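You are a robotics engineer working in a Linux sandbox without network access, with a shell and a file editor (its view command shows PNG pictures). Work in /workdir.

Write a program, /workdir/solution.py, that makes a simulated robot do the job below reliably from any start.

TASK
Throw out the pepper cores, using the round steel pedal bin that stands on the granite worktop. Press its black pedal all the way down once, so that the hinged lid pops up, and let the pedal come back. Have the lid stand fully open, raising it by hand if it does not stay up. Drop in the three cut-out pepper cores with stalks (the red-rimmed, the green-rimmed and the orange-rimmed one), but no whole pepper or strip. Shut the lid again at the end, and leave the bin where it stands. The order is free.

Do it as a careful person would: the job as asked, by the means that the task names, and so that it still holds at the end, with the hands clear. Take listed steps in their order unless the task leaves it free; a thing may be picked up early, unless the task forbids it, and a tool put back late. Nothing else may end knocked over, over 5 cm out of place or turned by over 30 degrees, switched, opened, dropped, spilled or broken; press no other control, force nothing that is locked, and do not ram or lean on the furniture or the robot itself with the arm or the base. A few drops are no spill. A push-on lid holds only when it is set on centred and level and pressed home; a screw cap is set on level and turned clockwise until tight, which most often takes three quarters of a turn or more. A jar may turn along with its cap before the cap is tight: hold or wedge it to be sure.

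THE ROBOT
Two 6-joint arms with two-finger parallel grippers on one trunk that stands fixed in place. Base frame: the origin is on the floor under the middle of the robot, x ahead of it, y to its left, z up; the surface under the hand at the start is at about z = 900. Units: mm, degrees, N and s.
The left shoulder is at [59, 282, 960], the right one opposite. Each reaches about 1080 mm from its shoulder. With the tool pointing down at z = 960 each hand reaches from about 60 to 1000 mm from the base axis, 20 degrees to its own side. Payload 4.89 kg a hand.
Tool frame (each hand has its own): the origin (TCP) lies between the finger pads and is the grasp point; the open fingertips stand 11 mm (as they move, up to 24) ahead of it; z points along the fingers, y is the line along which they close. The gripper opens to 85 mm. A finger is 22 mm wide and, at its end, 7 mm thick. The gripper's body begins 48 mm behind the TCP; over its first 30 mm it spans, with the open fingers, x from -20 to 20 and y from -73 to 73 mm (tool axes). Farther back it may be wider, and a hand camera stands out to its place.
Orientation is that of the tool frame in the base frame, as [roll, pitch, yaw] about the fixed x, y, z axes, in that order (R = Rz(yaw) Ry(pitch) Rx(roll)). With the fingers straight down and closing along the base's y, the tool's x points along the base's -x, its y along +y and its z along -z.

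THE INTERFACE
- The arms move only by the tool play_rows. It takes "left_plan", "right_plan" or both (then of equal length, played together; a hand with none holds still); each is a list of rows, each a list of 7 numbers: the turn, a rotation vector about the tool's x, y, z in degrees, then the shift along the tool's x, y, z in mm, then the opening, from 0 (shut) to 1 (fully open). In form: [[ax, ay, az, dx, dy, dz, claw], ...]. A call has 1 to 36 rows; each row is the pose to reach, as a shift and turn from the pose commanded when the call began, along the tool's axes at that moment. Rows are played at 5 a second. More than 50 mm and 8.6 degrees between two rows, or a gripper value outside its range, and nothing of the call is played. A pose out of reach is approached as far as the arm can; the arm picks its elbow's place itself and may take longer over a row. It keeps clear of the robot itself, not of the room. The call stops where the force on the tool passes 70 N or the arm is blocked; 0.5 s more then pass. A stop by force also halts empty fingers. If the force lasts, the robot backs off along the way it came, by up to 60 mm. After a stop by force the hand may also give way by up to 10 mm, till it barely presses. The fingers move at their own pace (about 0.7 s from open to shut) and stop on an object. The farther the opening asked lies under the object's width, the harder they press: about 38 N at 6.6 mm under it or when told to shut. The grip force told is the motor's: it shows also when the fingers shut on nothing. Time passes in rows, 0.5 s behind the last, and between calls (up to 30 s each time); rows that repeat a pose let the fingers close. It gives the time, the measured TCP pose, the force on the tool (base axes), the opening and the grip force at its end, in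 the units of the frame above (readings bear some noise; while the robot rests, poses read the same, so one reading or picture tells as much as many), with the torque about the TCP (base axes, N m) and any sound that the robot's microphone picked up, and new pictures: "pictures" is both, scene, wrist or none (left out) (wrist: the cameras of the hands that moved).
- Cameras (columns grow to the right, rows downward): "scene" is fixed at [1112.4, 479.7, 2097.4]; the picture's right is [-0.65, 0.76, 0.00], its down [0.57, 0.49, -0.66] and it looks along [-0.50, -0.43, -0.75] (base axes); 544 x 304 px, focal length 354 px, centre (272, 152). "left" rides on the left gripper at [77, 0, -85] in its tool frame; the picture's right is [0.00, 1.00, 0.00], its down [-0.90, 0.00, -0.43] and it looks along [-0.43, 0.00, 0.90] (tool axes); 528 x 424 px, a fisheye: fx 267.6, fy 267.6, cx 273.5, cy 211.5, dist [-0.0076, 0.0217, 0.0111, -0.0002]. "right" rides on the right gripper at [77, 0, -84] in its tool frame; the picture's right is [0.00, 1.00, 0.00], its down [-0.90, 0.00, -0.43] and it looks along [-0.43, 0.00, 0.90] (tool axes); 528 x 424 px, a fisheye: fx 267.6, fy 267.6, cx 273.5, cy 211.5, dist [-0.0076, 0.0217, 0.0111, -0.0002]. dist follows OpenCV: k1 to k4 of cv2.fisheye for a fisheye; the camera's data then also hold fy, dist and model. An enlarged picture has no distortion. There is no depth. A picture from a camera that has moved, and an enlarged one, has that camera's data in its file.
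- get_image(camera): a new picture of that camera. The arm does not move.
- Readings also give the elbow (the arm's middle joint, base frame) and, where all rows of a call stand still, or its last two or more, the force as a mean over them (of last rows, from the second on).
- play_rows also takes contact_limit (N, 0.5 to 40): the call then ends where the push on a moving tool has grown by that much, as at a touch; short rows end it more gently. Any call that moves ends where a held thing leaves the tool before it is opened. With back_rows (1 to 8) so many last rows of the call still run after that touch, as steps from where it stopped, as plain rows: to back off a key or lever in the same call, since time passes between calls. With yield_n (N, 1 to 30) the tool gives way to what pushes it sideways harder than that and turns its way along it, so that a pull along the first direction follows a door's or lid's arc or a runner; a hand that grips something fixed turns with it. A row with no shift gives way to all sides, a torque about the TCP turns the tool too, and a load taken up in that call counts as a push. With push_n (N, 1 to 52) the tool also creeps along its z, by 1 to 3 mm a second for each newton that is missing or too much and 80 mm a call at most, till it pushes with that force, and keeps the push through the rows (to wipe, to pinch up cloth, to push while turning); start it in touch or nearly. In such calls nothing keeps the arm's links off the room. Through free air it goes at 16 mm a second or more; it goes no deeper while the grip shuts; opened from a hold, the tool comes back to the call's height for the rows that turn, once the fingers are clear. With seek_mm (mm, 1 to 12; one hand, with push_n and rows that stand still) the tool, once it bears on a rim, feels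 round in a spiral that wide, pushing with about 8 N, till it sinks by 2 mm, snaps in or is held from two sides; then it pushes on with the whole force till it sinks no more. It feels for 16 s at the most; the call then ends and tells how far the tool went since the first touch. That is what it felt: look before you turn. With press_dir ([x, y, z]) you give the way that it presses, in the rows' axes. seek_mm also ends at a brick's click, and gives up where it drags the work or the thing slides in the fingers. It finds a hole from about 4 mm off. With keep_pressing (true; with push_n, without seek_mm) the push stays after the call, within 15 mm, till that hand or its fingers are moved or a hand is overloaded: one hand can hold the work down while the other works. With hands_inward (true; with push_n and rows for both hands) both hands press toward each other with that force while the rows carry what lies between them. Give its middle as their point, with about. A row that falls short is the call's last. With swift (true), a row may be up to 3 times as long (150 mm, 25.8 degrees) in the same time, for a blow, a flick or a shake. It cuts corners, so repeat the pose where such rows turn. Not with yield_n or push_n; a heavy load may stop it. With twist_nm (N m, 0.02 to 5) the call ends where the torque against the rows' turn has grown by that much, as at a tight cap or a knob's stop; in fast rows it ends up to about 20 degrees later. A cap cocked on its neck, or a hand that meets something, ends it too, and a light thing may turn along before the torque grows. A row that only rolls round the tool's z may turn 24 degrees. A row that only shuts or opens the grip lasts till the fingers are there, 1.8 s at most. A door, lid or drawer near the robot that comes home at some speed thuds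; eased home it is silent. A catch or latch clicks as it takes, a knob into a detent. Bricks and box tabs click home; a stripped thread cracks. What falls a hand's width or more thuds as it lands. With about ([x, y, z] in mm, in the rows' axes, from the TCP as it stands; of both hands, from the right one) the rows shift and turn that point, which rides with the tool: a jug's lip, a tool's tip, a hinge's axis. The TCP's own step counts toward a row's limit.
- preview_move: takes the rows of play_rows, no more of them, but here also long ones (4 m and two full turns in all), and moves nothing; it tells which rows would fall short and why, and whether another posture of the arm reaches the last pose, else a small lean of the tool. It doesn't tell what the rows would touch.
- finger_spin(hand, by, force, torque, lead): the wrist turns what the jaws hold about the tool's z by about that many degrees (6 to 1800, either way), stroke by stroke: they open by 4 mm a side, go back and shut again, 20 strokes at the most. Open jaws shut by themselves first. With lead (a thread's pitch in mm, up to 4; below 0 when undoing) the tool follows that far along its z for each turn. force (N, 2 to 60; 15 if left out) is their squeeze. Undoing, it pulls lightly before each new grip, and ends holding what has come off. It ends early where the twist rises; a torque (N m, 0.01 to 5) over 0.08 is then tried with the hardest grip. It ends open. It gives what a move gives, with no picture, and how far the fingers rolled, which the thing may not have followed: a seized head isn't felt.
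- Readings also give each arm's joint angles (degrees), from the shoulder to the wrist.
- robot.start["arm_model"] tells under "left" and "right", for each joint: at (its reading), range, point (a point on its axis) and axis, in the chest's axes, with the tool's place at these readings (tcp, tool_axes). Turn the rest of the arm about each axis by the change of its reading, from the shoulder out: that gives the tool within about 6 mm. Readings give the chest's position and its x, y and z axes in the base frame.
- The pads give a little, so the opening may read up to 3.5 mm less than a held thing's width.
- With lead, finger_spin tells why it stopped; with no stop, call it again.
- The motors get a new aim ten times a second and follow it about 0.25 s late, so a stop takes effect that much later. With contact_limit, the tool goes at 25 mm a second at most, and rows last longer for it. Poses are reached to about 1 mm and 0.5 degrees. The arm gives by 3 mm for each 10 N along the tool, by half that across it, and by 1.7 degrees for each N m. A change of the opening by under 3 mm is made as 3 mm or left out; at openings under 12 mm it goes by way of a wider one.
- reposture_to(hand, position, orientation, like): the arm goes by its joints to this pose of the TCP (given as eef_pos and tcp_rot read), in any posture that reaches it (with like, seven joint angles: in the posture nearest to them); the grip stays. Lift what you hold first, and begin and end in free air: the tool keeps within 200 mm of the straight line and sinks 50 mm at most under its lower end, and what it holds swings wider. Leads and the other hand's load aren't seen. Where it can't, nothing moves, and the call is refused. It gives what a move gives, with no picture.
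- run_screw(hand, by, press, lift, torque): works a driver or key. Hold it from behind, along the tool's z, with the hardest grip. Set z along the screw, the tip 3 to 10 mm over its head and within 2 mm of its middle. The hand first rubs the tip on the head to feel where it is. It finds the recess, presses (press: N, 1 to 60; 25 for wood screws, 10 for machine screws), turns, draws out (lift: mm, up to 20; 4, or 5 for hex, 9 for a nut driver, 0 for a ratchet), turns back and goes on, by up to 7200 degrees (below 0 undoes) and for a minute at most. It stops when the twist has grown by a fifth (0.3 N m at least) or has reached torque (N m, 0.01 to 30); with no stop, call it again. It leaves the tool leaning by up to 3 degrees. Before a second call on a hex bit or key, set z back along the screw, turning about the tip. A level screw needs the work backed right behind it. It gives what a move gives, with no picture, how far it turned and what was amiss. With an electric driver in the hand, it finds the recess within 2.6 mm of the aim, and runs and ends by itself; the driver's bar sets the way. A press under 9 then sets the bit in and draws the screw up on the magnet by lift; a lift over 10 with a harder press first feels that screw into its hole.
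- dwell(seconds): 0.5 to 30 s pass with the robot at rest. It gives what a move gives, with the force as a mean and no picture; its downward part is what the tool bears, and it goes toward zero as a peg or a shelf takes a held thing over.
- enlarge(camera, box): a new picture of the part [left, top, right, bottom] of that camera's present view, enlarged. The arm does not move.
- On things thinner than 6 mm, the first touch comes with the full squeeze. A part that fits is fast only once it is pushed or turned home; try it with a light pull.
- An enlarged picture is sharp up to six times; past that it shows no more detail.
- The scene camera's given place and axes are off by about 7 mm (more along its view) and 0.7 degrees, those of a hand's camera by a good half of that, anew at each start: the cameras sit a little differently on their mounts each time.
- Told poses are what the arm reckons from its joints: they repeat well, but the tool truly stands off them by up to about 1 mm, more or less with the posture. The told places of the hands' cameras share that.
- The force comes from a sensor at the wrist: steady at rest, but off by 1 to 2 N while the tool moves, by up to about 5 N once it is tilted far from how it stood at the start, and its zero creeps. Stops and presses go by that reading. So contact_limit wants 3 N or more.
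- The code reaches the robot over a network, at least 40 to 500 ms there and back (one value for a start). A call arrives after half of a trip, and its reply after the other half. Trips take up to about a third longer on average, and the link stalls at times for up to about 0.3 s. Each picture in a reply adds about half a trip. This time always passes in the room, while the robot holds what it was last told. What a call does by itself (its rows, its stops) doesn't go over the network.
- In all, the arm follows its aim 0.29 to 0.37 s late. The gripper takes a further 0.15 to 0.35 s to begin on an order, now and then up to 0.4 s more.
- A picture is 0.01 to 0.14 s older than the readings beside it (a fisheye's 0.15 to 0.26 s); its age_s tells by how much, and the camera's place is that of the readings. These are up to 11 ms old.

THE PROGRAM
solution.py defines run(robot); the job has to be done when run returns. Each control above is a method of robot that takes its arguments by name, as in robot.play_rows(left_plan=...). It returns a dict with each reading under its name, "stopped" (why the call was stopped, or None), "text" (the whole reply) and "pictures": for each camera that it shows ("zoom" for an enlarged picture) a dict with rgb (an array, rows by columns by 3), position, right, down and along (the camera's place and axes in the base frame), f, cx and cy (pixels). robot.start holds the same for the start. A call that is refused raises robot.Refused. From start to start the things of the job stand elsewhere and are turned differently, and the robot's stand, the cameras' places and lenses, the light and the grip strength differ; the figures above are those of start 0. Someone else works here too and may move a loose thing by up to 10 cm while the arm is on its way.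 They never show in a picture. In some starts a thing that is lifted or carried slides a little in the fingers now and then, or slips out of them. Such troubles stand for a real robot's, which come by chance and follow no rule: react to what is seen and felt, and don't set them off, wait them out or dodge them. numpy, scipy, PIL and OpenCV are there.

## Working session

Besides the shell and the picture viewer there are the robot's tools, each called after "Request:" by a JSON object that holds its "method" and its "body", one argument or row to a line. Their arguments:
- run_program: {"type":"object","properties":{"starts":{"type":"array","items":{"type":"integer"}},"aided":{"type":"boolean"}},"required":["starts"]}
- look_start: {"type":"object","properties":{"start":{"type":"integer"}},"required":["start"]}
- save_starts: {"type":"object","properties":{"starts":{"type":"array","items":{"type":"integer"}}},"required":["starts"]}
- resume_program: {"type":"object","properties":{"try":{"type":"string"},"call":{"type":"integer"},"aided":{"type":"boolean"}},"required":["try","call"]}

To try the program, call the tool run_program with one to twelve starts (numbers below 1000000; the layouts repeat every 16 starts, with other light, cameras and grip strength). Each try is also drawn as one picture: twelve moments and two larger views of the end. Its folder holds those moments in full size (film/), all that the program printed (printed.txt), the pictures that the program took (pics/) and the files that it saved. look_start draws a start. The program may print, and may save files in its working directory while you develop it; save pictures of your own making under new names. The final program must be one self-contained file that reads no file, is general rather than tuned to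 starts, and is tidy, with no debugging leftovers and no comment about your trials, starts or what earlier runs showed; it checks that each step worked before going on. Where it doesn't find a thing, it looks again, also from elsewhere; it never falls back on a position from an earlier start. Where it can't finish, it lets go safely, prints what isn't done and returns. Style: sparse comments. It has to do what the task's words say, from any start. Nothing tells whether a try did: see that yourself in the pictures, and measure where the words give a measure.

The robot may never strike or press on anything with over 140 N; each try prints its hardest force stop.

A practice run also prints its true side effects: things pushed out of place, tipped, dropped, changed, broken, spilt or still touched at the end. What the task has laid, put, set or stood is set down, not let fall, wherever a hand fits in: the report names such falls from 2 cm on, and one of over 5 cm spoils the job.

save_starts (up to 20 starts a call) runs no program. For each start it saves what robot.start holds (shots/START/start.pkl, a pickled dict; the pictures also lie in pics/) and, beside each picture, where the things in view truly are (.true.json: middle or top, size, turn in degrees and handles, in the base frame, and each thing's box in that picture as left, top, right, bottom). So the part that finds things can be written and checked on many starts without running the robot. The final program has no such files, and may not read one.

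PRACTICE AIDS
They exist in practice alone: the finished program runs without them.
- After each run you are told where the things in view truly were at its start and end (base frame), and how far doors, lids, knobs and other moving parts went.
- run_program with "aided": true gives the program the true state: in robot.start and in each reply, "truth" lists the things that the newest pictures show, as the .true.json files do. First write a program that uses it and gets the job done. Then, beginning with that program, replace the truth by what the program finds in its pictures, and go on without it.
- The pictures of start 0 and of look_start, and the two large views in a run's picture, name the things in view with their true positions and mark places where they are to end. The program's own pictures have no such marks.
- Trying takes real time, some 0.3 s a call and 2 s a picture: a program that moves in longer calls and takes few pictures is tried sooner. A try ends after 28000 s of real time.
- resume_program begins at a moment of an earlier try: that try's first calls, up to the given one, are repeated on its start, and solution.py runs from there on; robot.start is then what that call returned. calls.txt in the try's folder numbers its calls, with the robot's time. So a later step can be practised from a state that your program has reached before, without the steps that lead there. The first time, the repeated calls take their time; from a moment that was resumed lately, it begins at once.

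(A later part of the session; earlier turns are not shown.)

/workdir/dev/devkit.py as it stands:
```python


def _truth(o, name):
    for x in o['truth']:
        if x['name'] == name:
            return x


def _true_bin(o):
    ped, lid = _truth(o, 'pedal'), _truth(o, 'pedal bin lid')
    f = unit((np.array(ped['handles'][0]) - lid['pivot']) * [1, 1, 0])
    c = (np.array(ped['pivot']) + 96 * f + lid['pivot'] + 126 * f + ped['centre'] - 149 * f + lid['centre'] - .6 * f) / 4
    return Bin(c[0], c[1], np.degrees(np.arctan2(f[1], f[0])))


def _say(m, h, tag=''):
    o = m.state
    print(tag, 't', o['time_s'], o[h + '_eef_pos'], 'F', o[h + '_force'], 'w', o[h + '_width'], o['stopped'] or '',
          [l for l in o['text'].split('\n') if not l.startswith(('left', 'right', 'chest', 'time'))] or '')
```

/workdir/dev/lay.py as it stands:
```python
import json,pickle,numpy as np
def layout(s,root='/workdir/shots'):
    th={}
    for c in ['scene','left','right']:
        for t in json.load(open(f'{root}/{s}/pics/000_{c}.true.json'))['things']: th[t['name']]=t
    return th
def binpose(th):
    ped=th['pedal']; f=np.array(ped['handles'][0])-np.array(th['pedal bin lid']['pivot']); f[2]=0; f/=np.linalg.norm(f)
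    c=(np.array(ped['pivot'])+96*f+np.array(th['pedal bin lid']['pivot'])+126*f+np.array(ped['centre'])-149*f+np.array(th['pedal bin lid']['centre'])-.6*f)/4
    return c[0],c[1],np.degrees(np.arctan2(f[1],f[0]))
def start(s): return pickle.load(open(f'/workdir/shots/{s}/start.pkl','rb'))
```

```bash
cd /workdir && ls -R src dev | head -50 && cat dev/build.sh && cat src/a_geom.py
```

```text
dev:
base0.py
build.sh
devkit.py
lay.py
mont.py
off.py
util.py
x1.py
x2.py
x3.py
x4.py

src:
a_geom.py
b_vision.py
c_motion.py
d_lid.py
e_job.py
#!/bin/bash
cd /workdir
if [ -n "$1" ]; then cat src/*.py dev/devkit.py dev/$1 > solution.py; else cat src/*.py > solution.py; fi
python3 -m py_compile solution.py && rm -rf __pycache__
"""Throws the three pepper cores into the pedal bin. Units: mm, degrees, N."""
from dataclasses import dataclass, replace
from itertools import product

import cv2
import numpy as np
from scipy import ndimage
from scipy.spatial.transform import Rotation

X, Y, Z = np.eye(3)
HANDS = ("left", "right")
FULL_GAP = 85.0

# Heights are above the worktop; the bin's x axis points at its pedal.
WORKTOP = 900.0
CLUTTER = 175.0
BIN_RADIUS, BIN_HEIGHT = 125.0, 345.0
HINGE = np.array([-126.0, 0.0, 349.0])
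LID_OPEN = 94.0
PEDAL_TOP, PEDAL_TRAVEL = 44.0, 26.0
CORE_HEIGHT = 17.0


class Failed(Exception):
    pass


def unit(v):
    v = np.asarray(v, float)
    return v / np.linalg.norm(v, axis=-1, keepdims=True)


def heading(degrees):
    a = np.radians(degrees)
    return np.stack([np.cos(a), np.sin(a), np.zeros_like(a)], -1)


def turn(axis, degrees):
    return Rotation.from_rotvec(np.asarray(axis, float) * np.radians(degrees)).as_matrix()


def tool_axes(z, x_hint):
    z = unit(z)
    x = unit(x_hint - z * np.dot(x_hint, z))
    return np.column_stack([x, np.cross(z, x), z])


def leaning(azimuth, tilt, x_azimuth):
    """Tool pointing down, its back leant toward azimuth, its camera side toward x_azimuth."""
    return turn(heading(azimuth + 90.0), tilt) @ tool_axes(-Z, heading(x_azimuth))


def straight(a, b, step=10.0, angle=3.0):
    """Poses from a to b, both included."""
    (p, R), (q, Q) = a, b
    twist = Rotation.from_matrix(R.T @ Q).as_rotvec()
    n = int(np.ceil(max(np.linalg.norm(q - p) / step, np.degrees(np.linalg.norm(twist)) / angle, 1)))
    s = np.linspace(0, 1, n + 1)[:, None]
    return p + s * (q - p), R @ Rotation.from_rotvec(s * twist).as_matrix()


def through(poses, **steps):
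    legs = [straight(a, b, **steps) for a, b in zip(poses, poses[1:])]
    return tuple(np.concatenate([legs[0][k][:1]] + [leg[k][1:] for leg in legs]) for k in (0, 1))


def fingertip(gap):
    return 24.0 - 13.0 * (gap / FULL_GAP) ** 2


def hand_spheres(gap, loaded=False):
    """Rows of x, y, z, radius in the tool frame; the first eleven are the fingers and their load."""
    tip, half = fingertip(gap), gap / 2
    rows = [(x, s * (half + 3.5), tip - z, 7) for s in (-1, 1) for x in (-5, 5) for z in (6, 22)]
    rows += [(0, s * (half + 8), tip - 40, 15) for s in (-1, 1)]
    rows += [(0, 0, 10, 30) if loaded else (0, 0, -60, 1)]
    for s in (-1, 1):
        rows += [(0, s * (half + 15), tip - 55, 17), (0, s * (32 + half * 0.6), -66 + gap * 0.03, 18),
                 (0, s * (48 + half * 0.25), -84, 18), (0, s * 20, -72, 25)]
    rows += [(0, 0, -115, 42), (-38, 0, -101, 25), (52, 0, -113, 16), (79, 0, -98, 25)]
    return np.array(rows, float)


class Arm:
    """Kinematics of one arm in its start posture; the right arm mirrors the left."""

    def __init__(self, name, start):
        model = start["arm_model"][name]
        self.side = 1.0 if name == "left" else -1.0
        self.mirror = np.array([1.0, self.side, 1.0])
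        point = np.array(model["point"]) * self.mirror
        self.base = point[0] + np.array(start["chest position"]) * self.mirror
        first = np.array(model["axis"][1]) * self.mirror * self.side
        across = (point - point[0]) @ first
        self.shoulder_offset, self.elbow_offset, self.wrist_offset = across[1], across[3], across[5]
        self.upper = np.linalg.norm(np.cross(point[3] - point[1], first))
        self.fore = np.linalg.norm(point[4] - point[3])
        last = np.array(model["axis"][6]) * self.mirror
        self.neck = np.linalg.norm(np.cross(point[6] - point[5], last))
        self.tool = abs((np.array(model["tcp"]) * self.mirror - point[5]) @ last)
        limits = np.delete(np.array(model["range"], float), 2, 0) + [5, -5]
        limits[2] = max(limits[2, 0], 14), limits[2, 1]
        limits[4] = 16, 164
        self.low, self.high = limits.T
        self.loaded = False

    def chain(self, q):
        """Joint places and axes of the left-hand version, for rows of joint angles."""
        q = np.radians(np.atleast_2d(q))
        c, s = (lambda a: np.cos(a)[:, None]), (lambda a: np.sin(a)[:, None])
        out = heading(-np.degrees(q[:, 0]))
        left = np.cross(Z, out)
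        pitch = q[:, 1] + q[:, 2] - q[:, 3]
        upper = self.upper * (s(q[:, 1]) * out + c(q[:, 1]) * Z)
        fore = self.fore * (s(q[:, 1] + q[:, 2]) * out + c(q[:, 1] + q[:, 2]) * Z)
        neck = c(pitch) * out - s(pitch) * Z
        z = -s(q[:, 4]) * (s(pitch) * out + c(pitch) * Z) - c(q[:, 4]) * left
        x = -c(q[:, 5]) * neck + s(q[:, 5]) * np.cross(z, neck)
        wrist = self.base + upper + fore + self.wrist_offset * left
        tcp = wrist + self.neck * neck + self.tool * z
        return left, upper, fore, neck, wrist, tcp, np.stack([x, np.cross(z, x), z], -1)

    def forward(self, q):
        *_, tcp, R = self.chain(q)
        return tcp * self.mirror, R * np.outer(self.mirror, self.mirror)

    def inverse(self, p, R):
        """Joint angles, NaN where the pose is out of reach."""
        p = np.reshape(p, (-1, 3)) * self.mirror
        R = np.reshape(R, (-1, 3, 3)) * np.outer(self.mirror, self.mirror)
        x, z = R[:, :, 0], R[:, :, 2]
        w = p - self.tool * z - self.base

        def dot(a, b):
            return np.sum(a * b, -1)

        with np.errstate(invalid="ignore"):
            swing = np.arctan2(w[:, 1], w[:, 0]) - np.arcsin(self.wrist_offset / np.hypot(w[:, 0], w[:, 1]))
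            out = heading(np.degrees(swing))
            bend = np.arccos(-dot(z, np.cross(Z, out)))
            pitch = np.arctan2(-dot(z, out), -z[:, 2])
            neck = np.cos(pitch)[:, None] * out - np.sin(pitch)[:, None] * Z
            w = w - self.neck * neck
            r, h = dot(w, out), w[:, 2]
            elbow = np.arccos((r * r + h * h - self.upper ** 2 - self.fore ** 2) / (2 * self.upper * self.fore))
            lift = np.arctan2(r, h) - np.arctan2(self.fore * np.sin(elbow), self.upper + self.fore * np.cos(elbow))
            roll = np.arctan2(dot(x, np.cross(z, neck)), -dot(x, neck))
            q = np.degrees(np.stack([-swing, lift, elbow, lift + elbow - pitch, bend, roll], -1))
            q[:, 3] = (q[:, 3] + 76) % 360 - 76
        q[~np.all((q >= self.low) & (q <= self.high), 1)] = np.nan
        return q

    def spheres(self, q, gap):
        """Centres, radii and link numbers (upper arm 0, forearm 1, wrist 2, hand 3, fingers 4)."""
        left, upper, fore, neck, wrist, tcp, R = self.chain(q)
        shoulder = self.base + self.shoulder_offset * left
        elbow = self.base + upper + self.elbow_offset * left
        head, z = wrist + self.neck * neck, R[:, :, 2]
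        links = [(shoulder + upper * k, 60, 0) for k in (0.3, 0.47, 0.65, 0.82, 1.0)]
        links += [(elbow - 65 * left, 62, 0), (elbow, 62, 0)]
        links += [(elbow + fore * k, 48, 1) for k in (0.17, 0.33, 0.48, 0.62, 0.75, 0.88)]
        links += [(wrist + left * k, 48, 2) for k in (140, 100, 55)]
        links += [(wrist + neck * k, 48, 2) for k in (-18, 20, 60)]
        links += [(head + z * k, r, 2) for k, r in ((-18, 48), (20, 46), (55, 44), (90, 44))]
        hand = hand_spheres(gap, self.loaded)
        centres = np.concatenate([np.stack([k[0] for k in links], 1),
                                  tcp[:, None] + hand[:, :3] @ R.transpose(0, 2, 1)], 1)
        radii = np.r_[[k[1] for k in links], hand[:, 3]]
        number = np.r_[[k[2] for k in links], [4] * 11, [3] * (len(hand) - 11)]
        return centres * self.mirror, radii, number


def outside(*overshoots):
    """Distance to a solid, from how far a point lies beyond it along each of its axes."""
    d = np.stack(np.broadcast_arrays(*overshoots))
    return np.linalg.norm(np.maximum(d, 0), axis=0) + np.minimum(d.max(0), 0)


@dataclass(frozen=True)
class Bin:
    x: float
    y: float
    yaw: float = 0.0
    lid: float = 0.0

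    @property
    def frame(self):
        return np.array([self.x, self.y, WORKTOP]), turn(Z, self.yaw)

    @property
    def lid_frame(self):
        """At the hinge, x toward the tab, z out of the lid's top."""
        p, R = self.frame
        return p + R @ HINGE, R @ turn(-Y, self.lid)

    def place(self, local):
        p, R = self.frame
        return p + np.asarray(local, float) @ R.T

    def body_distance(self, points, hollow=False):
        p, R = self.frame
        x, y, z = np.moveaxis((points - p) @ R, -1, 0)
        r = np.hypot(x, y)
        wall = outside(abs(r - BIN_RADIUS + 7) - 7 if hollow else r - BIN_RADIUS, z - BIN_HEIGHT)
        return np.minimum(wall, outside(abs(x - 150) - 25, abs(y) - 45, z - PEDAL_TOP))

    def lid_distance(self, points):
        p, R = self.lid_frame
        x, y, z = np.moveaxis((points - p) @ R, -1, 0)
        r = np.hypot(x + HINGE[0], y)
        dome = 32 - 22 * np.minimum(r / BIN_RADIUS, 1) ** 2
        return np.minimum(outside(r - BIN_RADIUS, np.maximum(z - dome, -3 - z)),
                          outside(abs(x - 260) - 14, abs(y) - 35, abs(z - 2) - 3))
```

```bash
cd /workdir && cat src/c_motion.py && cat src/d_lid.py
```

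```text
class Mover:
    """Plans joint paths clear of the room and plays them."""

    MARGIN = 25.0
    WEIGHTS = np.array([1.0, 1.0, 0.7, 0.45, 0.45, 0.2])

    def __init__(self, robot):
        self.robot = robot
        self.state = dict(robot.start)
        self.arms = {hand: Arm(hand, robot.start) for hand in HANDS}
        self.gap = {hand: FULL_GAP for hand in HANDS}
        self.aim = {hand: self.pose(hand) for hand in HANDS}
        self.bin = None
        self.random = np.random.default_rng(0)

    def pose(self, hand):
        R = Rotation.from_euler("xyz", self.state[hand + "_tcp_rot"], degrees=True).as_matrix()
        return np.array(self.state[hand + "_eef_pos"], float), R

    def joints(self, hand):
        q = self.arms[hand].inverse(*self.pose(hand))[0]
        return q if np.isfinite(q[0]) else np.delete(np.array(self.state[hand + "_joint angles"], float), 2)

    def force(self, hand):
        return np.array(self.state[hand + "_force"], float)

    def width(self, hand):
        return self.state[hand + "_width"]

    def clearance(self, hand, q, gap=None, bins=None, low=False, hollow=False, exempt=(), alone=False):
        """Least distance to the room and the robot for each row of joint angles, -inf if unreachable.

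        With low the hand may go down among the things on the worktop; the links in exempt may touch the bin.
        """
        q = np.atleast_2d(q)
        result = np.full(len(q), -np.inf)
        ok = np.isfinite(q[:, 0])
        if not ok.any():
            return result
        arm = self.arms[hand]
        c, r, link = arm.spheres(q[ok], self.gap[hand] if gap is None else gap)
        floor = np.where(link > 2, -60, CLUTTER - 60) if low else CLUTTER - self.MARGIN
        floor = WORKTOP + np.where(c[..., 0] > 230, floor, -100)
        mast = outside(np.hypot(c[..., 0], c[..., 1]) - np.where(c[..., 2] > 1500, 130, 50), c[..., 2] - 1800)
        least = np.minimum(c[..., 2] - floor, mast) - r
        least = np.minimum(least, np.where(link >= 2, c[..., 0] - 130, np.inf))
        for b in [self.bin] if bins is None else bins:
            if b is not None:
                d = np.minimum(b.body_distance(c, hollow), b.lid_distance(c)) - r
                least = np.minimum(least, np.where(np.isin(link, exempt), np.inf, d))
        least = least.min(1)

        def apart(a, ra, b, rb):
            return (np.linalg.norm(a[:, :, None] - b[:, None], axis=-1) - ra[:, None] - rb).min((1, 2))

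        big = (r > 20) & (link >= 2) & (link < 4)
        big[:17] = False
        own = apart(c[:, big], r[big], c[:, :10], r[:10])
        camera = apart(c[:, -1:], r[-1:], c[:, 10:15], r[10:15])
        least = np.minimum(least, np.minimum(own, camera + 10))
        if not alone:
            other = HANDS[hand == "left"]
            oc, orad, _ = self.arms[other].spheres(self.joints(other), self.gap[other])
            near = np.linalg.norm(oc[0][:, None] - c[:, ::4].reshape(-1, 3)[::3], axis=-1).min(1) < 400
            near &= orad > 14
            if near.any():
                least = np.minimum(least, apart(c[:, r > 14], r[r > 14], oc[:, near], orad[near]) - 25)
        result[ok] = least
        return result

    def track(self, hand, poses):
        """Joint angles along the poses, or None if the arm cannot follow them smoothly."""
        q = self.arms[hand].inverse(*poses)
        if np.isnan(q).any() or (len(q) > 1 and np.abs(np.diff(q, axis=0)).max() > 25):
            return None
        return q

    def cost(self, a, b):
        return np.linalg.norm((a - b) * self.WEIGHTS, axis=-1)

    def route(self, hand, goal, **room):
        """Joint path from here to the goal pose, or None."""
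        arm = self.arms[hand]
        a, b = self.joints(hand), arm.inverse(*goal)[0]
        ends = self.clearance(hand, [a, b], **room)
        if ends[1] < 5:
            return None

        def leg(u, v):
            return np.linspace(u, v, int(self.cost(u, v) / 1.2) + 2)

        def free(q):
            slack = [end - 3 + 1.5 * self.cost(q, at) for end, at in zip(ends, (a, b))]
            need = np.minimum(self.MARGIN, np.minimum(*slack))
            return all(np.all(self.clearance(hand, q[k], **room) >= need[k]) for k in (np.s_[::7], np.s_[:]))

        line = self.track(hand, straight(self.pose(hand), goal))
        if line is not None and free(line):
            return line
        if free(leg(a, b)):
            return leg(a, b)
        for spread in (15, 30, 50):
            via = a + (b - a) * self.random.random((500, 1)) + self.random.normal(0, spread, (500, 6))
            via = np.clip(via, arm.low + 3, arm.high - 3)
            via = via[self.clearance(hand, via, **room) > self.MARGIN + 5]
            firsts, lasts = [], []
            for v in via[np.argsort(self.cost(a, via) + self.cost(via, b))][:80]:
                first, last = free(leg(a, v)), free(leg(v, b))
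                if first and last:
                    return np.vstack([leg(a, v), leg(v, b)[1:]])
                firsts += [v] * first
                lasts += [v] * last
            pairs = sorted(product(firsts, lasts), key=lambda p: self.cost(a, p[0]) + self.cost(*p) + self.cost(p[1], b))
            for u, v in pairs[:80]:
                if free(leg(u, v)):
                    return np.vstack([leg(a, u), leg(u, v)[1:], leg(v, b)[1:]])
        return None

    def rows(self, hand, poses, gaps):
        p, R = self.aim[hand]
        turns = Rotation.from_matrix(R.T @ poses[1]).as_rotvec(degrees=True)
        return np.column_stack([turns, (poses[0] - p) @ R, np.clip(gaps / FULL_GAP, 0, 1)]).tolist()

    def play(self, hand, poses, gap=None, **options):
        """Plays one row for each pose; returns why it was stopped, or None."""
        gaps = np.broadcast_to(self.gap[hand] if gap is None else gap, len(poses[0])).astype(float)
        for k in range(0, len(gaps), 36):
            part = np.s_[k:k + 36]
            plan = self.rows(hand, (poses[0][part], poses[1][part]), gaps[part])
            reply = self.robot.play_rows(**{hand + "_plan": plan}, **options)
            self.state.update(reply)
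            self.gap[hand] = gaps[part][-1]
            pressing = not reply["stopped"] and np.linalg.norm(self.force(hand)) > 6
            self.aim[hand] = (poses[0][part][-1], poses[1][part][-1]) if pressing else self.pose(hand)
            if reply["stopped"]:
                return reply["stopped"]
        return None

    def follow(self, hand, poses, speed=200.0, gap=None, **options):
        """Follows closely spaced poses at about that speed, easing in and out."""
        p, R = poses
        gaps = np.broadcast_to(self.gap[hand] if gap is None else gap, len(p))
        rotations = Rotation.from_matrix(R)
        twists = (rotations[:-1].inv() * rotations[1:]).as_rotvec()
        swings = np.nan_to_num(np.abs(np.diff(self.arms[hand].inverse(p, R), axis=0)).max(1))
        rows = np.maximum.reduce([np.linalg.norm(np.diff(p, axis=0), axis=1) * 5 / speed,
                                  np.degrees(np.linalg.norm(twists, axis=1)) / 7.0, swings / 9.0]) + 1e-6
        done = np.r_[0, np.cumsum(rows)]
        pace = np.r_[0.4, 0.75, np.ones(max(int(np.ceil(done[-1] - 2.3)), 0)), 0.75, 0.4]
        at = np.interp(np.cumsum(pace) / pace.sum() * done[-1], done, np.arange(len(p)))
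        k = np.minimum(at.astype(int), len(p) - 2)
        s = (at - k)[:, None]
        picked = p[k] + s * (p[k + 1] - p[k]), R[k] @ Rotation.from_rotvec(twists[k] * s).as_matrix()
        return self.play(hand, picked, gaps[k + 1], **options)

    def line(self, hand, goal, speed=200.0, gap=None, **options):
        return self.follow(hand, straight(self.aim[hand], goal), speed, gap, **options)

    def set_gap(self, hand, gap, rows=3):
        p, R = self.aim[hand]
        return self.play(hand, (np.tile(p, (rows, 1)), np.tile(R, (rows, 1, 1))), gap)

    def arrived(self, hand, goal, within=6.0):
        return np.linalg.norm(self.pose(hand)[0] - goal[0]) < within

    def travel(self, hand, goal, gap=None, **room):
        """Goes to the pose by a free path; False if there is none or the hand did not get there."""
        widest = max(self.gap[hand], gap or 0)
        path = self.route(hand, goal, gap=widest, **room)
        if path is None and self.park(HANDS[hand == "left"]):
            path = self.route(hand, goal, gap=widest, **room)
        if path is None:
            return False
        return self.follow(hand, self.arms[hand].forward(path), gap=gap) is None and self.arrived(hand, goal, 12)

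    def park(self, hand):
        """Draws the arm back to its own side, high up."""
        side = self.arms[hand].side
        for x, y in ((340, 520), (260, 620), (340, 300)):
            goal = np.array([x, side * y, WORKTOP + 480]), leaning(180 + side * 20, 20, 180 + side * 20)
            if self.arrived(hand, goal, 30):
                return False
            path = self.route(hand, goal)
            if path is not None:
                return self.follow(hand, self.arms[hand].forward(path)) is None
        return False


def lid_surface():
    """Points on the lid's edge zone and its tab, in the lid's frame."""
    r, a = (v.ravel() for v in np.meshgrid(np.arange(65.0, 126, 4), np.arange(-140.0, 141, 2)))
    ring = heading(a) * r[:, None] - [HINGE[0], 0, 0]
    tab = np.array(list(product(np.arange(246.0, 275, 4), np.arange(-35.0, 36, 5), (-1, 5))))
    return np.vstack([ring - 2 * Z, ring + np.outer(32 - 22 * (r / BIN_RADIUS) ** 2, Z), tab])


LID_SURFACE = lid_surface()
RIM_DEPTH, FORK_PLAY = 28.0, 18.0


def fork(flip, around, slant, dive, roll, depth):
    """Pose in the lid's frame and gap at which the open jaws straddle the lid's edge.

    around: place on the edge, from the tab; slant: the tool's angle off the radius within the lid's
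    plane; dive: its angle out of that plane; depth: how far the edge lies behind the fingertips.
    """
    edge = heading(around) * np.interp(abs(around), (10, 30), (148, BIN_RADIUS)) - [HINGE[0], 0, 0] + 2 * Z
    inward = -heading(around + slant)
    R = tool_axes(inward * np.cos(np.radians(dive)) + Z * np.sin(np.radians(dive)), flip * np.cross(Z, inward))
    R = R @ turn(Z, roll)
    x, y, z = ((LID_SURFACE - edge) @ R).T
    y = y[(abs(x) < 13) & (z < depth + 2)]
    gap = np.ptp(y) + FORK_PLAY
    return edge + R @ [0, (y.min() + y.max()) / 2, depth - fingertip(gap)], R, gap


def tab_fork(flip, slant):
    """The fork round the tab of the shut lid, just clear of the bin's wall."""
    a = np.radians(slant)
    R = tool_axes(-heading(slant), flip * np.cross(Z, -heading(slant)))
    gap = 34.0
    mouth = np.array([BIN_RADIUS - HINGE[0] + 6 + 11 * abs(np.sin(a)), -8 * np.sin(a), 4.0])
    return mouth - R[:, 2] * fingertip(gap), R, gap


def blend(a, b, s):
    twist = Rotation.from_matrix(a[1].T @ b[1]).as_rotvec()
    return a[0] + s * (b[0] - a[0]), a[1] @ Rotation.from_rotvec(twist * s).as_matrix(), a[2] + s * (b[2] - a[2])


@dataclass
class LidPlan:
    """Fork poses in the lid's frame, one for each lid angle."""
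    hand: str
    angles: np.ndarray
    forks: list

    @classmethod
    def between(cls, hand, flip, first_slant, last, slide_from):
        """Lifts by the tab; from the angle slide_from on, the fork moves round the edge to its last place."""
        start = tab_fork(flip, first_slant)
        first = np.array([0, 0.6 * first_slant, 0, 0])
        angles = np.linspace(0, LID_OPEN, 32)
        forks = []
        for angle in angles:
            entering, sliding, diving = (np.interp(angle, slide_from + np.array(span), (0, 1))
                                         for span in ((-9, 9), (0, 86 - slide_from), (8, 90 - slide_from)))
            shape = first + (last - first) * [sliding, sliding, diving, diving]
            forks.append(blend(start, fork(flip, *shape, RIM_DEPTH), entering))
        return cls(hand, angles, forks)

    def at(self, bin_, k, back=0.0, angle=None):
        p, R = replace(bin_, lid=self.angles[k] if angle is None else angle).lid_frame
        q, Q, _ = self.forks[k]
        return p + R @ (q - back * Q[:, 2]), R @ Q

    def poses(self, bin_):
        return tuple(np.array(v) for v in zip(*(self.at(bin_, k) for k in range(len(self.angles)))))

    @property
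    def gaps(self):
        return np.array([f[2] for f in self.forks])


def ease(mover, hand, q):
    """How comfortably the arm stands: degrees to its nearest limit, up to a cap."""
    arm = mover.arms[hand]
    room = np.minimum(q - arm.low, arm.high - q)
    return np.nan_to_num(np.min(room * [1, 1, 0.8, 1, 1, 2], -1).clip(max=25), nan=-np.inf)


def lid_plans(mover, bin_):
    """Yields ways to swing the lid, the easiest first."""
    def stands(hand, shape, angle):
        lidded = replace(bin_, lid=angle)
        p, R = lidded.lid_frame
        place, axes = p + np.array([f[0] for f in shape]) @ R.T, R @ np.array([f[1] for f in shape])
        q, behind = (mover.arms[hand].inverse(place - back * axes[:, :, 2], axes) for back in (0, 70))
        clear = mover.clearance(hand, q, 50, [lidded], exempt=(4,), alone=True) > 0
        clear &= mover.clearance(hand, behind, 50, [lidded], alone=True) > 12
        return q, np.where(clear, np.minimum(ease(mover, hand, q), ease(mover, hand, behind) + 5), -np.inf)

    slants = np.arange(-75.0, 76, 15)
    lasts = np.array(list(product((0, -45, 45, -70, 70, -95, 95), (0, -20, 20, -40, 40), (-20, 0, 15, 30, 45),
                                  (0, -20, 20))), float)
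    effort = np.abs(lasts) @ [0.02, 0.08, 0.2, 0.12]
    options = []
    for flip in (1, -1):
        shut, opened = [tab_fork(flip, s) for s in slants], [fork(flip, *last, RIM_DEPTH) for last in lasts]
        fits = np.array([f[2] <= 72 for f in opened])
        for hand in HANDS:
            q0, ease0 = stands(hand, shut, 0.0)
            q1, ease1 = stands(hand, opened, LID_OPEN)
            score = np.minimum(ease0[:, None], ease1) - effort - 0.05 * mover.cost(q0[:, None], q1)
            score -= 0.04 * abs(slants[:, None] - lasts[:, 0] - lasts[:, 1])
            options += [(score[i, j], hand, flip, slants[i], lasts[j])
                        for i, j in zip(*np.nonzero((ease0[:, None] > 3) & (ease1 > 3) & fits))]
    for (_, *option), slide_from in product(sorted(options, key=lambda o: -o[0])[:100], (42, 30, 18)):
        plan = LidPlan.between(*option, slide_from)
        q = mover.track(plan.hand, plan.poses(bin_))
        if q is None or ease(mover, plan.hand, q).min() < min(8, ease(mover, plan.hand, q[[0, -1]]).min()) or plan.gaps.max() > 76:
            continue
        if all(mover.clearance(plan.hand, q[k], plan.gaps[k], [replace(bin_, lid=plan.angles[k])],
                               exempt=exempt, alone=True)[0] > least
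               for k in range(0, len(q), 2) for exempt, least in (((4,), -3), ((3, 4), 20))):
            plan.info = option, slide_from
            yield plan
```

```bash
cd /workdir && cat src/e_job.py && cat dev/devkit.py dev/x4.py dev/off.py /tmp/a.py
```

```text
CAMERA = np.array([77.0, 0.0, -85.0])


def viewpoint(target, azimuth, elevation, distance, roll):
    """Tool pose whose camera sees the target from that side, clear of the fingers."""
    away = heading(azimuth) * np.cos(np.radians(elevation)) + Z * np.sin(np.radians(elevation))
    R = tool_axes(-away, -Z) @ turn(Z, roll) @ turn(Y, 14)
    return target + away * distance - R @ CAMERA, R


def bearing(v):
    return np.degrees(np.arctan2(v[1], v[0]))


def backed(pose, distance):
    return pose[0] - distance * pose[1][..., 2], pose[1]


def raised(pose, height):
    return pose[0] + height * Z, pose[1]


def lowest_finger(R, gap):
    """How far the fingertips' lowest corner hangs under the TCP."""
    return abs(R[2, 0]) * 11 + abs(R[2, 1]) * (gap / 2 + 7) - R[2, 2] * fingertip(gap)


def stacked(poses):
    return np.array([p[0] for p in poses]), np.array([p[1] for p in poses])


class Job:
    def __init__(self, robot):
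        self.robot = robot
        self.mover = Mover(robot)
        self.lid_plan = None

    @property
    def bin(self):
        return self.mover.bin

    def look(self, camera):
        return self.robot.get_image(camera=camera)["pictures"][camera]

    def toward_shoulder(self, hand, point):
        arm = self.mover.arms[hand]
        return bearing((arm.base - 130 * Y) * arm.mirror - point)

    def nearest_hands(self, point):
        return HANDS if point[1] > 0 else HANDS[::-1]

    def survey(self):
        for hand in HANDS:
            p, R = self.mover.pose(hand)
            high = np.array([400.0, p[1], WORKTOP + 570]), leaning(180, 25, 180)
            if self.mover.follow(hand, through([(p, R), (p + [-40, 0, 90], R), high])):
                raise Failed("the hands could not be raised")
        return [self.look(camera) for camera in (*HANDS, "scene")]

    def bin_views(self, hand):
        """Pictures of the bin with the camera rolled different ways, so that its mounting error shows."""
        opened = self.bin.lid > 45
        target = self.bin.place([0, 0, 330 if opened else 225])
        home = self.toward_shoulder(hand, target)
        side = self.mover.arms[hand].side
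        views = []
        for swing, elevation, roll in ((-35 * side, 30, -90 * side), (0, 50, 0), (35 * side, 30, 90 * side)):
            for farther, lower, share in product((0, -60, 60), (0, 12, 24), (1, 0.5, 0, 1.6)):
                pose = viewpoint(target, home + swing * share, elevation - lower, (480 if opened else 400) + farther, roll)
                q = self.mover.arms[hand].inverse(*pose)
                if self.mover.clearance(hand, q, alone=True)[0] > 45 and self.mover.travel(hand, pose):
                    views.append(self.look(hand))
                    break
        return views

    def crowding(self, poses, gap):
        return np.zeros(len(poses[0]))

    def pedal_ways(self):
        """Yields hand, touch pose and standoff pose for pressing the pedal, the best first."""
        mover, options = self.mover, []
        swept = [replace(self.bin, lid=angle) for angle in (0, 25, 50, 70)]
        touches, effort = [], []
        for across, lean, tilt, spin in product((0, -20, 20), range(-60, 61, 20), (18, 28, 40, 52), range(0, 360, 30)):
            R = leaning(self.bin.yaw + lean, tilt, self.bin.yaw + lean + spin)
            tip = self.bin.place([154, across, PEDAL_TOP])
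            touches.append((tip - R[:, 2] * fingertip(0) * [1, 1, 0] + lowest_finger(R, 0) * Z, R))
            effort.append(0.1 * abs(across) + 0.04 * abs(lean) + 0.15 * abs(tilt - 24) + 2 * abs(np.sin(np.radians(spin))))
        touch = stacked(touches)
        stands = (touch[0] - touch[1][:, :, 2] * 110 + 110 * Z, touch[1])
        bottom = raised(touch, -PEDAL_TRAVEL - 4)
        crowd = self.crowding(bottom, 0) + self.crowding(backed(touch, 55), 0)
        for hand in HANDS:
            arm = mover.arms[hand]
            q, above = arm.inverse(*bottom), arm.inverse(*stands)
            clear = np.minimum(mover.clearance(hand, q, 0, swept, low=True, exempt=(4,), alone=True),
                               mover.clearance(hand, above, 0, alone=True))
            comfort = np.minimum(ease(mover, hand, q), ease(mover, hand, above))
            score = 0.5 * comfort + 0.4 * np.minimum(clear, 25) - effort - crowd
            score -= 0.02 * mover.cost(mover.joints(hand), above)
            options += [(score[k], hand, k) for k in np.nonzero((clear > 10) & (comfort > 4))[0]]
        for _, hand, k in sorted(options, key=lambda o: -o[0])[:30]:
            yield hand, touches[k], (stands[0][k], stands[1][k])

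    def press_pedal(self):
        mover = self.mover
        for hand, touch, stand in self.pedal_ways():
            mover.park(HANDS[hand == "left"])
            if mover.travel(hand, stand, gap=0):
                break
        else:
            raise Failed("no way to reach the pedal")
        self.look(hand)
        hover = raised(touch, 10)
        way_in = [stand, backed(hover, 110), hover]
        stopped = mover.follow(hand, through(way_in), 120)
        clicked, depth, travel = False, PEDAL_TRAVEL + 3, 0.0
        while not stopped:
            stopped = mover.line(hand, raised(touch, -depth), 30)
            clicked |= "click" in mover.state["text"]
            before, travel = travel, touch[0][2] - mover.pose(hand)[0][2]
            self.log('pedal', depth, travel, mover.force(hand), clicked)
            if (travel - before < 1.0 and travel > PEDAL_TRAVEL - 6) or mover.force(hand)[2] > 48 or depth > 60:
                break
            depth += 3
        self.look("scene")
        mover.line(hand, raised(touch, -10), 15)
        mover.line(hand, raised(touch, 3), 3)
        self.log('let go', mover.state['text'][-40:])
        mover.follow(hand, through([mover.aim[hand]] + way_in[::-1]), 120)
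        if not clicked:
            raise Failed("the pedal did not go all the way down")

    def engage_lid(self, k):
        """Brings a fork to its standoff at that end of the swing."""
        for plan in lid_plans(self.mover, self.bin):
            self.mover.park(HANDS[plan.hand == "left"])
            if self.mover.travel(plan.hand, plan.at(self.bin, k, 70), gap=plan.gaps[k] + (14 if k else 0)):
                self.log(plan.info)
                return plan
        raise Failed("no way to reach the lid")

    def open_lid(self):
        mover = self.mover
        plan = self.engage_lid(0)
        hand = plan.hand
        self.look(hand)
        mover.line(hand, plan.at(self.bin, 0), 50)
        mover.follow(hand, plan.poses(self.bin), 100, plan.gaps)
        opened = replace(self.bin, lid=LID_OPEN)
        origin, axes = opened.lid_frame
        lever = np.dot(plan.at(self.bin, -1)[0] - origin, axes[:, 0])
        angle, rest = LID_OPEN, None
        while angle < LID_OPEN + 12:
            mover.play(hand, stacked([plan.at(self.bin, -1, angle=angle)] * 4))
            push = -np.dot(mover.state[hand + "_mean force"], axes[:, 2])
            rest = push if rest is None else min(rest, push)
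            self.log('stop', round(angle, 1), round(push - rest, 1))
            if push - rest > 1.3:
                break
            angle += np.degrees(2.0 / lever)
        mover.set_gap(hand, plan.gaps[-1] + 14)
        mover.line(hand, backed(mover.aim[hand], 70), 60)
        mover.bin = opened
        self.look(hand)

    def shut_lid(self):
        mover = self.mover
        plan = self.engage_lid(-1)
        hand = plan.hand
        self.look(hand)
        mover.line(hand, plan.at(self.bin, -1), 50)
        p, R = plan.poses(self.bin)
        mover.follow(hand, (p[:2:-1], R[:2:-1]), 100, plan.gaps[:2:-1])
        mover.follow(hand, (p[3::-1], R[3::-1]), 20, plan.gaps[3::-1])
        self.log('shut', mover.state['text'][-30:])
        mover.line(hand, plan.at(self.bin, 0, 70), 60)
        mover.bin = replace(self.bin, lid=0.0)

    def hover_over(self, place):
        """Brings a hand's camera over that place on the worktop; returns the hand, or None."""
        mover, options = self.mover, []
        axes = [leaning(lean, tilt, spin) for tilt in (0, 15, 30, 45)
                for lean in (range(0, 360, 45) if tilt else [0]) for spin in range(0, 360, 45)]
        R = np.array(axes)
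        z = R[:, :, 2]
        p = place - z * ((WORKTOP + CLUTTER + 50 - place[2]) / -z[:, 2:])
        for rank, hand in enumerate(self.nearest_hands(place)):
            q = mover.arms[hand].inverse(p, R)
            good = (mover.clearance(hand, q, FULL_GAP, alone=True) > 25) & (ease(mover, hand, q) > 3)
            cost = 0.6 * np.degrees(np.arccos(-z[:, 2].clip(-1))) + 0.15 * mover.cost(mover.joints(hand), q) + 15 * rank
            options += [(cost[k], hand, k) for k in np.nonzero(good)[0]]
        for _, hand, k in sorted(options, key=lambda o: o[0])[:12]:
            if mover.travel(hand, (p[k], R[k]), gap=FULL_GAP):
                return hand
        return None

    def drop_ways(self, hand, q_from):
        """Release poses in the bin's mouth with their standoffs, the best first."""
        mover, arm = self.mover, self.mover.arms[hand]
        home = self.toward_shoulder(hand, self.bin.place([0, 0, 0]))
        drops, effort = [], []
        for swing, tilt, spin, nearer, sunk in product(range(-90, 91, 30), (10, 25, 40, 55, 70), range(0, 360, 45),
                                                       (0, 35), (45, 10, -20)):
            place = self.bin.place([15, 0, BIN_HEIGHT - sunk]) + heading(home + swing) * nearer
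            drops.append((place, leaning(home + swing, tilt, home + swing + spin)))
            effort.append(0.15 * tilt + 0.1 * nearer - 0.25 * sunk)
        drop = stacked(drops)
        above = backed((drop[0] * [1, 1, 0] + Z * (WORKTOP + BIN_HEIGHT + 55), drop[1]), 25)
        q, q_above = arm.inverse(*drop), arm.inverse(*above)
        comfort = np.minimum(ease(mover, hand, q), ease(mover, hand, q_above))
        q[comfort < 3] = q_above[comfort < 3] = np.nan
        clear = np.minimum.reduce([mover.clearance(hand, v, DROP_GAP, hollow=True, alone=True)
                                   for v in (q, (q + q_above) / 2, q_above)])
        score = 0.5 * comfort + 0.5 * np.minimum(clear, 35) - effort - 0.12 * mover.cost(q_from, q_above)
        good = np.nonzero(clear > 18)[0]
        return [(drops[k], (above[0][k], above[1][k])) for k in good[np.argsort(-score[good])]]

    def grasp_ways(self, core):
        """Yields hand, grasp pose, standoff and gap, the best first."""
        mover, options = self.mover, []
        grasps, effort = [], []
        for off, flip, tilt in product((0, -15, 15, -30, 30, -45, 45), (0, 180), (0, 12, 24, 36)):
            for lean in range(0, 360, 45) if tilt else [0]:
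                R = leaning(core.yaw + lean, tilt, core.yaw + off + flip)
                height = 3 + max(lowest_finger(R, gap) for gap in (25, 45, GRASP_GAP))
                grasps.append((core.place + R[:, 2] * (height - CORE_HEIGHT) / R[2, 2], R))
                effort.append(0.004 * off ** 2 + tilt * (0.15 + 0.3 * abs(np.sin(np.radians(lean)))))
        grasp = stacked(grasps)
        stands = raised(backed(grasp, 100), 105)
        crowd = self.crowding(grasp, GRASP_GAP) + self.crowding(backed(grasp, 50), GRASP_GAP)
        for rank, hand in enumerate(self.nearest_hands(core.place)):
            arm = mover.arms[hand]
            if not self.drop_ways(hand, mover.joints(hand)):
                continue
            q, above = arm.inverse(*grasp), arm.inverse(*stands)
            clear = np.minimum(mover.clearance(hand, q, GRASP_GAP, low=True, alone=True),
                               mover.clearance(hand, above, GRASP_GAP, alone=True))
            comfort = np.minimum(ease(mover, hand, q), ease(mover, hand, above))
            score = 0.3 * comfort + 0.5 * np.minimum(clear, 25) - effort - crowd - 3 * rank
            score -= 0.03 * mover.cost(mover.joints(hand), above)
            options += [(score[k], hand, k) for k in np.nonzero((clear > 6) & (comfort > 3))[0]]
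        for _, hand, k in sorted(options, key=lambda o: -o[0])[:12]:
            yield hand, grasps[k], (stands[0][k], stands[1][k])

    def pick(self, core):
        mover = self.mover
        for hand, grasp, stand in self.grasp_ways(core):
            if mover.travel(hand, stand, gap=GRASP_GAP):
                break
        else:
            return None
        self.log('grasp', hand, Rotation.from_matrix(grasp[1]).as_euler('xyz', degrees=True).round())
        self.look(hand)
        mover.follow(hand, through([stand, backed(grasp, 100), backed(grasp, 60)]), 150)
        self.look(hand)
        mover.line(hand, grasp, 80)
        mover.set_gap(hand, 0, 5)
        self.log('shut', mover.width(hand), mover.state[hand + '_grip_force'], mover.force(hand))
        stopped = mover.follow(hand, through([grasp, backed(grasp, 100), stand]), 150)
        self.log('lifted', mover.width(hand), stopped)
        self.look(hand)
        return hand if not stopped and mover.width(hand) > 8 else None

    def throw_out(self, hand):
        mover = self.mover
        mover.arms[hand].loaded = True
        for drop, above in self.drop_ways(hand, mover.joints(hand))[:10]:
            path = mover.route(hand, above, gap=45)
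            if path is not None:
                break
        stopped = mover.follow(hand, mover.arms[hand].forward(path)) or mover.line(hand, drop, 100)
        self.log('drop', stopped, mover.width(hand), Rotation.from_matrix(drop[1]).as_euler('xyz', degrees=True).round(), drop[0].round())
        mover.set_gap(hand, DROP_GAP, 6)
        self.log(mover.state['text'][-30:])
        mover.arms[hand].loaded = False
        if not stopped:
            self.look(hand)
            mover.line(hand, above, 120)

    def log(self, *a):
        print(self.mover.state['time_s'], *a)


GRASP_GAP, DROP_GAP = 70.0, 66.0


@dataclass
class Core:
    place: np.ndarray
    yaw: float


def _truth(o, name):
    for x in o['truth']:
        if x['name'] == name:
            return x


def _true_bin(o):
    ped, lid = _truth(o, 'pedal'), _truth(o, 'pedal bin lid')
    f = unit((np.array(ped['handles'][0]) - lid['pivot']) * [1, 1, 0])
    c = (np.array(ped['pivot']) + 96 * f + lid['pivot'] + 126 * f + ped['centre'] - 149 * f + lid['centre'] - .6 * f) / 4
    return Bin(c[0], c[1], np.degrees(np.arctan2(f[1], f[0])))


def _say(m, h, tag=''):
    o = m.state
    print(tag, 't', o['time_s'], o[h + '_eef_pos'], 'F', o[h + '_force'], 'w', o[h + '_width'], o['stopped'] or '',
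          [l for l in o['text'].split('\n') if not l.startswith(('left', 'right', 'chest', 'time'))] or '')


def run(robot):
    import json
    j = Job(robot); m = j.mover
    th = {t['name']: t for t in robot.start['truth']}
    rec = []
    def look(cam):
        o = robot.get_image(camera=cam)
        for t in o['truth']:
            th[t['name']] = t
        rec.append(dict(cam=cam, tag=j.tag, things=json.loads(json.dumps(th)), pose=[v.tolist() for v in m.pose(cam)] if cam != 'scene' else None, gap=m.width(cam) if cam != 'scene' else 0))
        json.dump(rec, open('rec.json', 'w'))
        return o['pictures'][cam]
    j.look = look
    j.tag = 'survey'; j.survey()
    m.bin = _true_bin(dict(truth=th.values()))
    h = j.nearest_hands([0, m.bin.y])[0]
    j.tag = 'bin'; j.bin_views(h)
    j.tag = 'pedal'; j.press_pedal()
    j.tag = 'open'; j.open_lid()
    for name in ('red', 'green', 'orange'):
        for attempt in range(3):
            t = th[name + ' pepper core']
            j.tag = 'hover ' + name
            h = j.hover_over(np.array(t['centre']))
            look(h)
            t = th[name + ' pepper core']
            j.tag = 'pick ' + name
            h = j.pick(Core(np.array(t['centre']) * [1, 1, 0] + Z * 917, t['yaw']))
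            if h:
                j.tag = 'drop ' + name
                j.throw_out(h)
                break
    j.tag = 'binopen'; j.bin_views(j.nearest_hands([0, m.bin.y])[0])
    j.tag = 'shut'; j.shut_lid()
    for h in HANDS:
        m.park(h)
    j.tag = 'end'; look('scene')
import sys,glob,types,time; sys.path[:0]=['/workdir/dev']
from lay import *; from util import *
exec(''.join(open(f).read() for f in sorted(glob.glob('/workdir/src/*.py'))))
np.set_printoptions(precision=1,suppress=True,linewidth=200)
def fake(s): return types.SimpleNamespace(start=start(s))
class FakeRobot:
    def __init__(s,k):
        s.start=start(k); s.o={a:b for a,b in s.start.items() if a!='pictures'}; s.arms={h:Arm(h,s.start) for h in HANDS}; s.calls=0; s.th=layout(k); s.start['truth']=list(s.th.values()); s.trace=[]
    def play_rows(s,left_plan=None,right_plan=None,**k):
        h='left' if left_plan else 'right'; rows=np.array(left_plan or right_plan); s.calls+=1
        assert len(rows)<=36
        d=np.diff(np.vstack([np.zeros(7),rows]),axis=0); assert np.linalg.norm(d[:,3:6],axis=1).max()<50
        rr=Rotation.from_rotvec(np.vstack([np.zeros(3),rows[:,:3]]),degrees=True); assert np.degrees((rr[:-1].inv()*rr[1:]).magnitude()).max()<8.6
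        p=np.array(s.o[h+'_eef_pos']); R=Rotation.from_euler('xyz',s.o[h+'_tcp_rot'],degrees=True).as_matrix()
        s.trace+=[(h,p+R@r[3:6]) for r in rows]
        p=p+R@rows[-1,3:6]; R=R@Rotation.from_rotvec(rows[-1,:3],degrees=True).as_matrix()
        s.o[h+'_eef_pos']=p.tolist(); s.o[h+'_tcp_rot']=Rotation.from_matrix(R).as_euler('xyz',degrees=True).tolist()
        q=s.arms[h].inverse(p,R)[0]
        if np.isnan(q[0]): print('   UNREACHABLE',h,p)
        s.o[h+'_joint angles']=np.insert(q,2,0).tolist(); s.o[h+'_width']=max(rows[-1,6]*85,40); s.o[h+'_mean force']=[0,0,0]
        s.o['time_s']=round(s.o['time_s']+len(rows)*.2+.8,1); s.o['text']='click'; s.o['stopped']=None
        return dict(s.o)
    def get_image(s,camera): return dict(pictures={camera:None},truth=[])
exec(open('/workdir/dev/off.py').read())
exec(open('/workdir/dev/devkit.py').read()); exec(open('/workdir/dev/x4.py').read())
import os; os.chdir('/tmp')
Job.log=lambda self,*a: print('    ',*a) if a[0] in('grasp','drop') and V else None
V=len(sys.argv)>1
for s in [int(a) for a in sys.argv[1:]] or range(16):
    r=FakeRobot(s); t=time.time()
    try: run(r); print(s,'ok',r.o['time_s'],r.calls,round(time.time()-t,1))
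    except Exception as e:
        import traceback; print(s,repr(e),traceback.format_exc().split('\n')[-5:-2])
```

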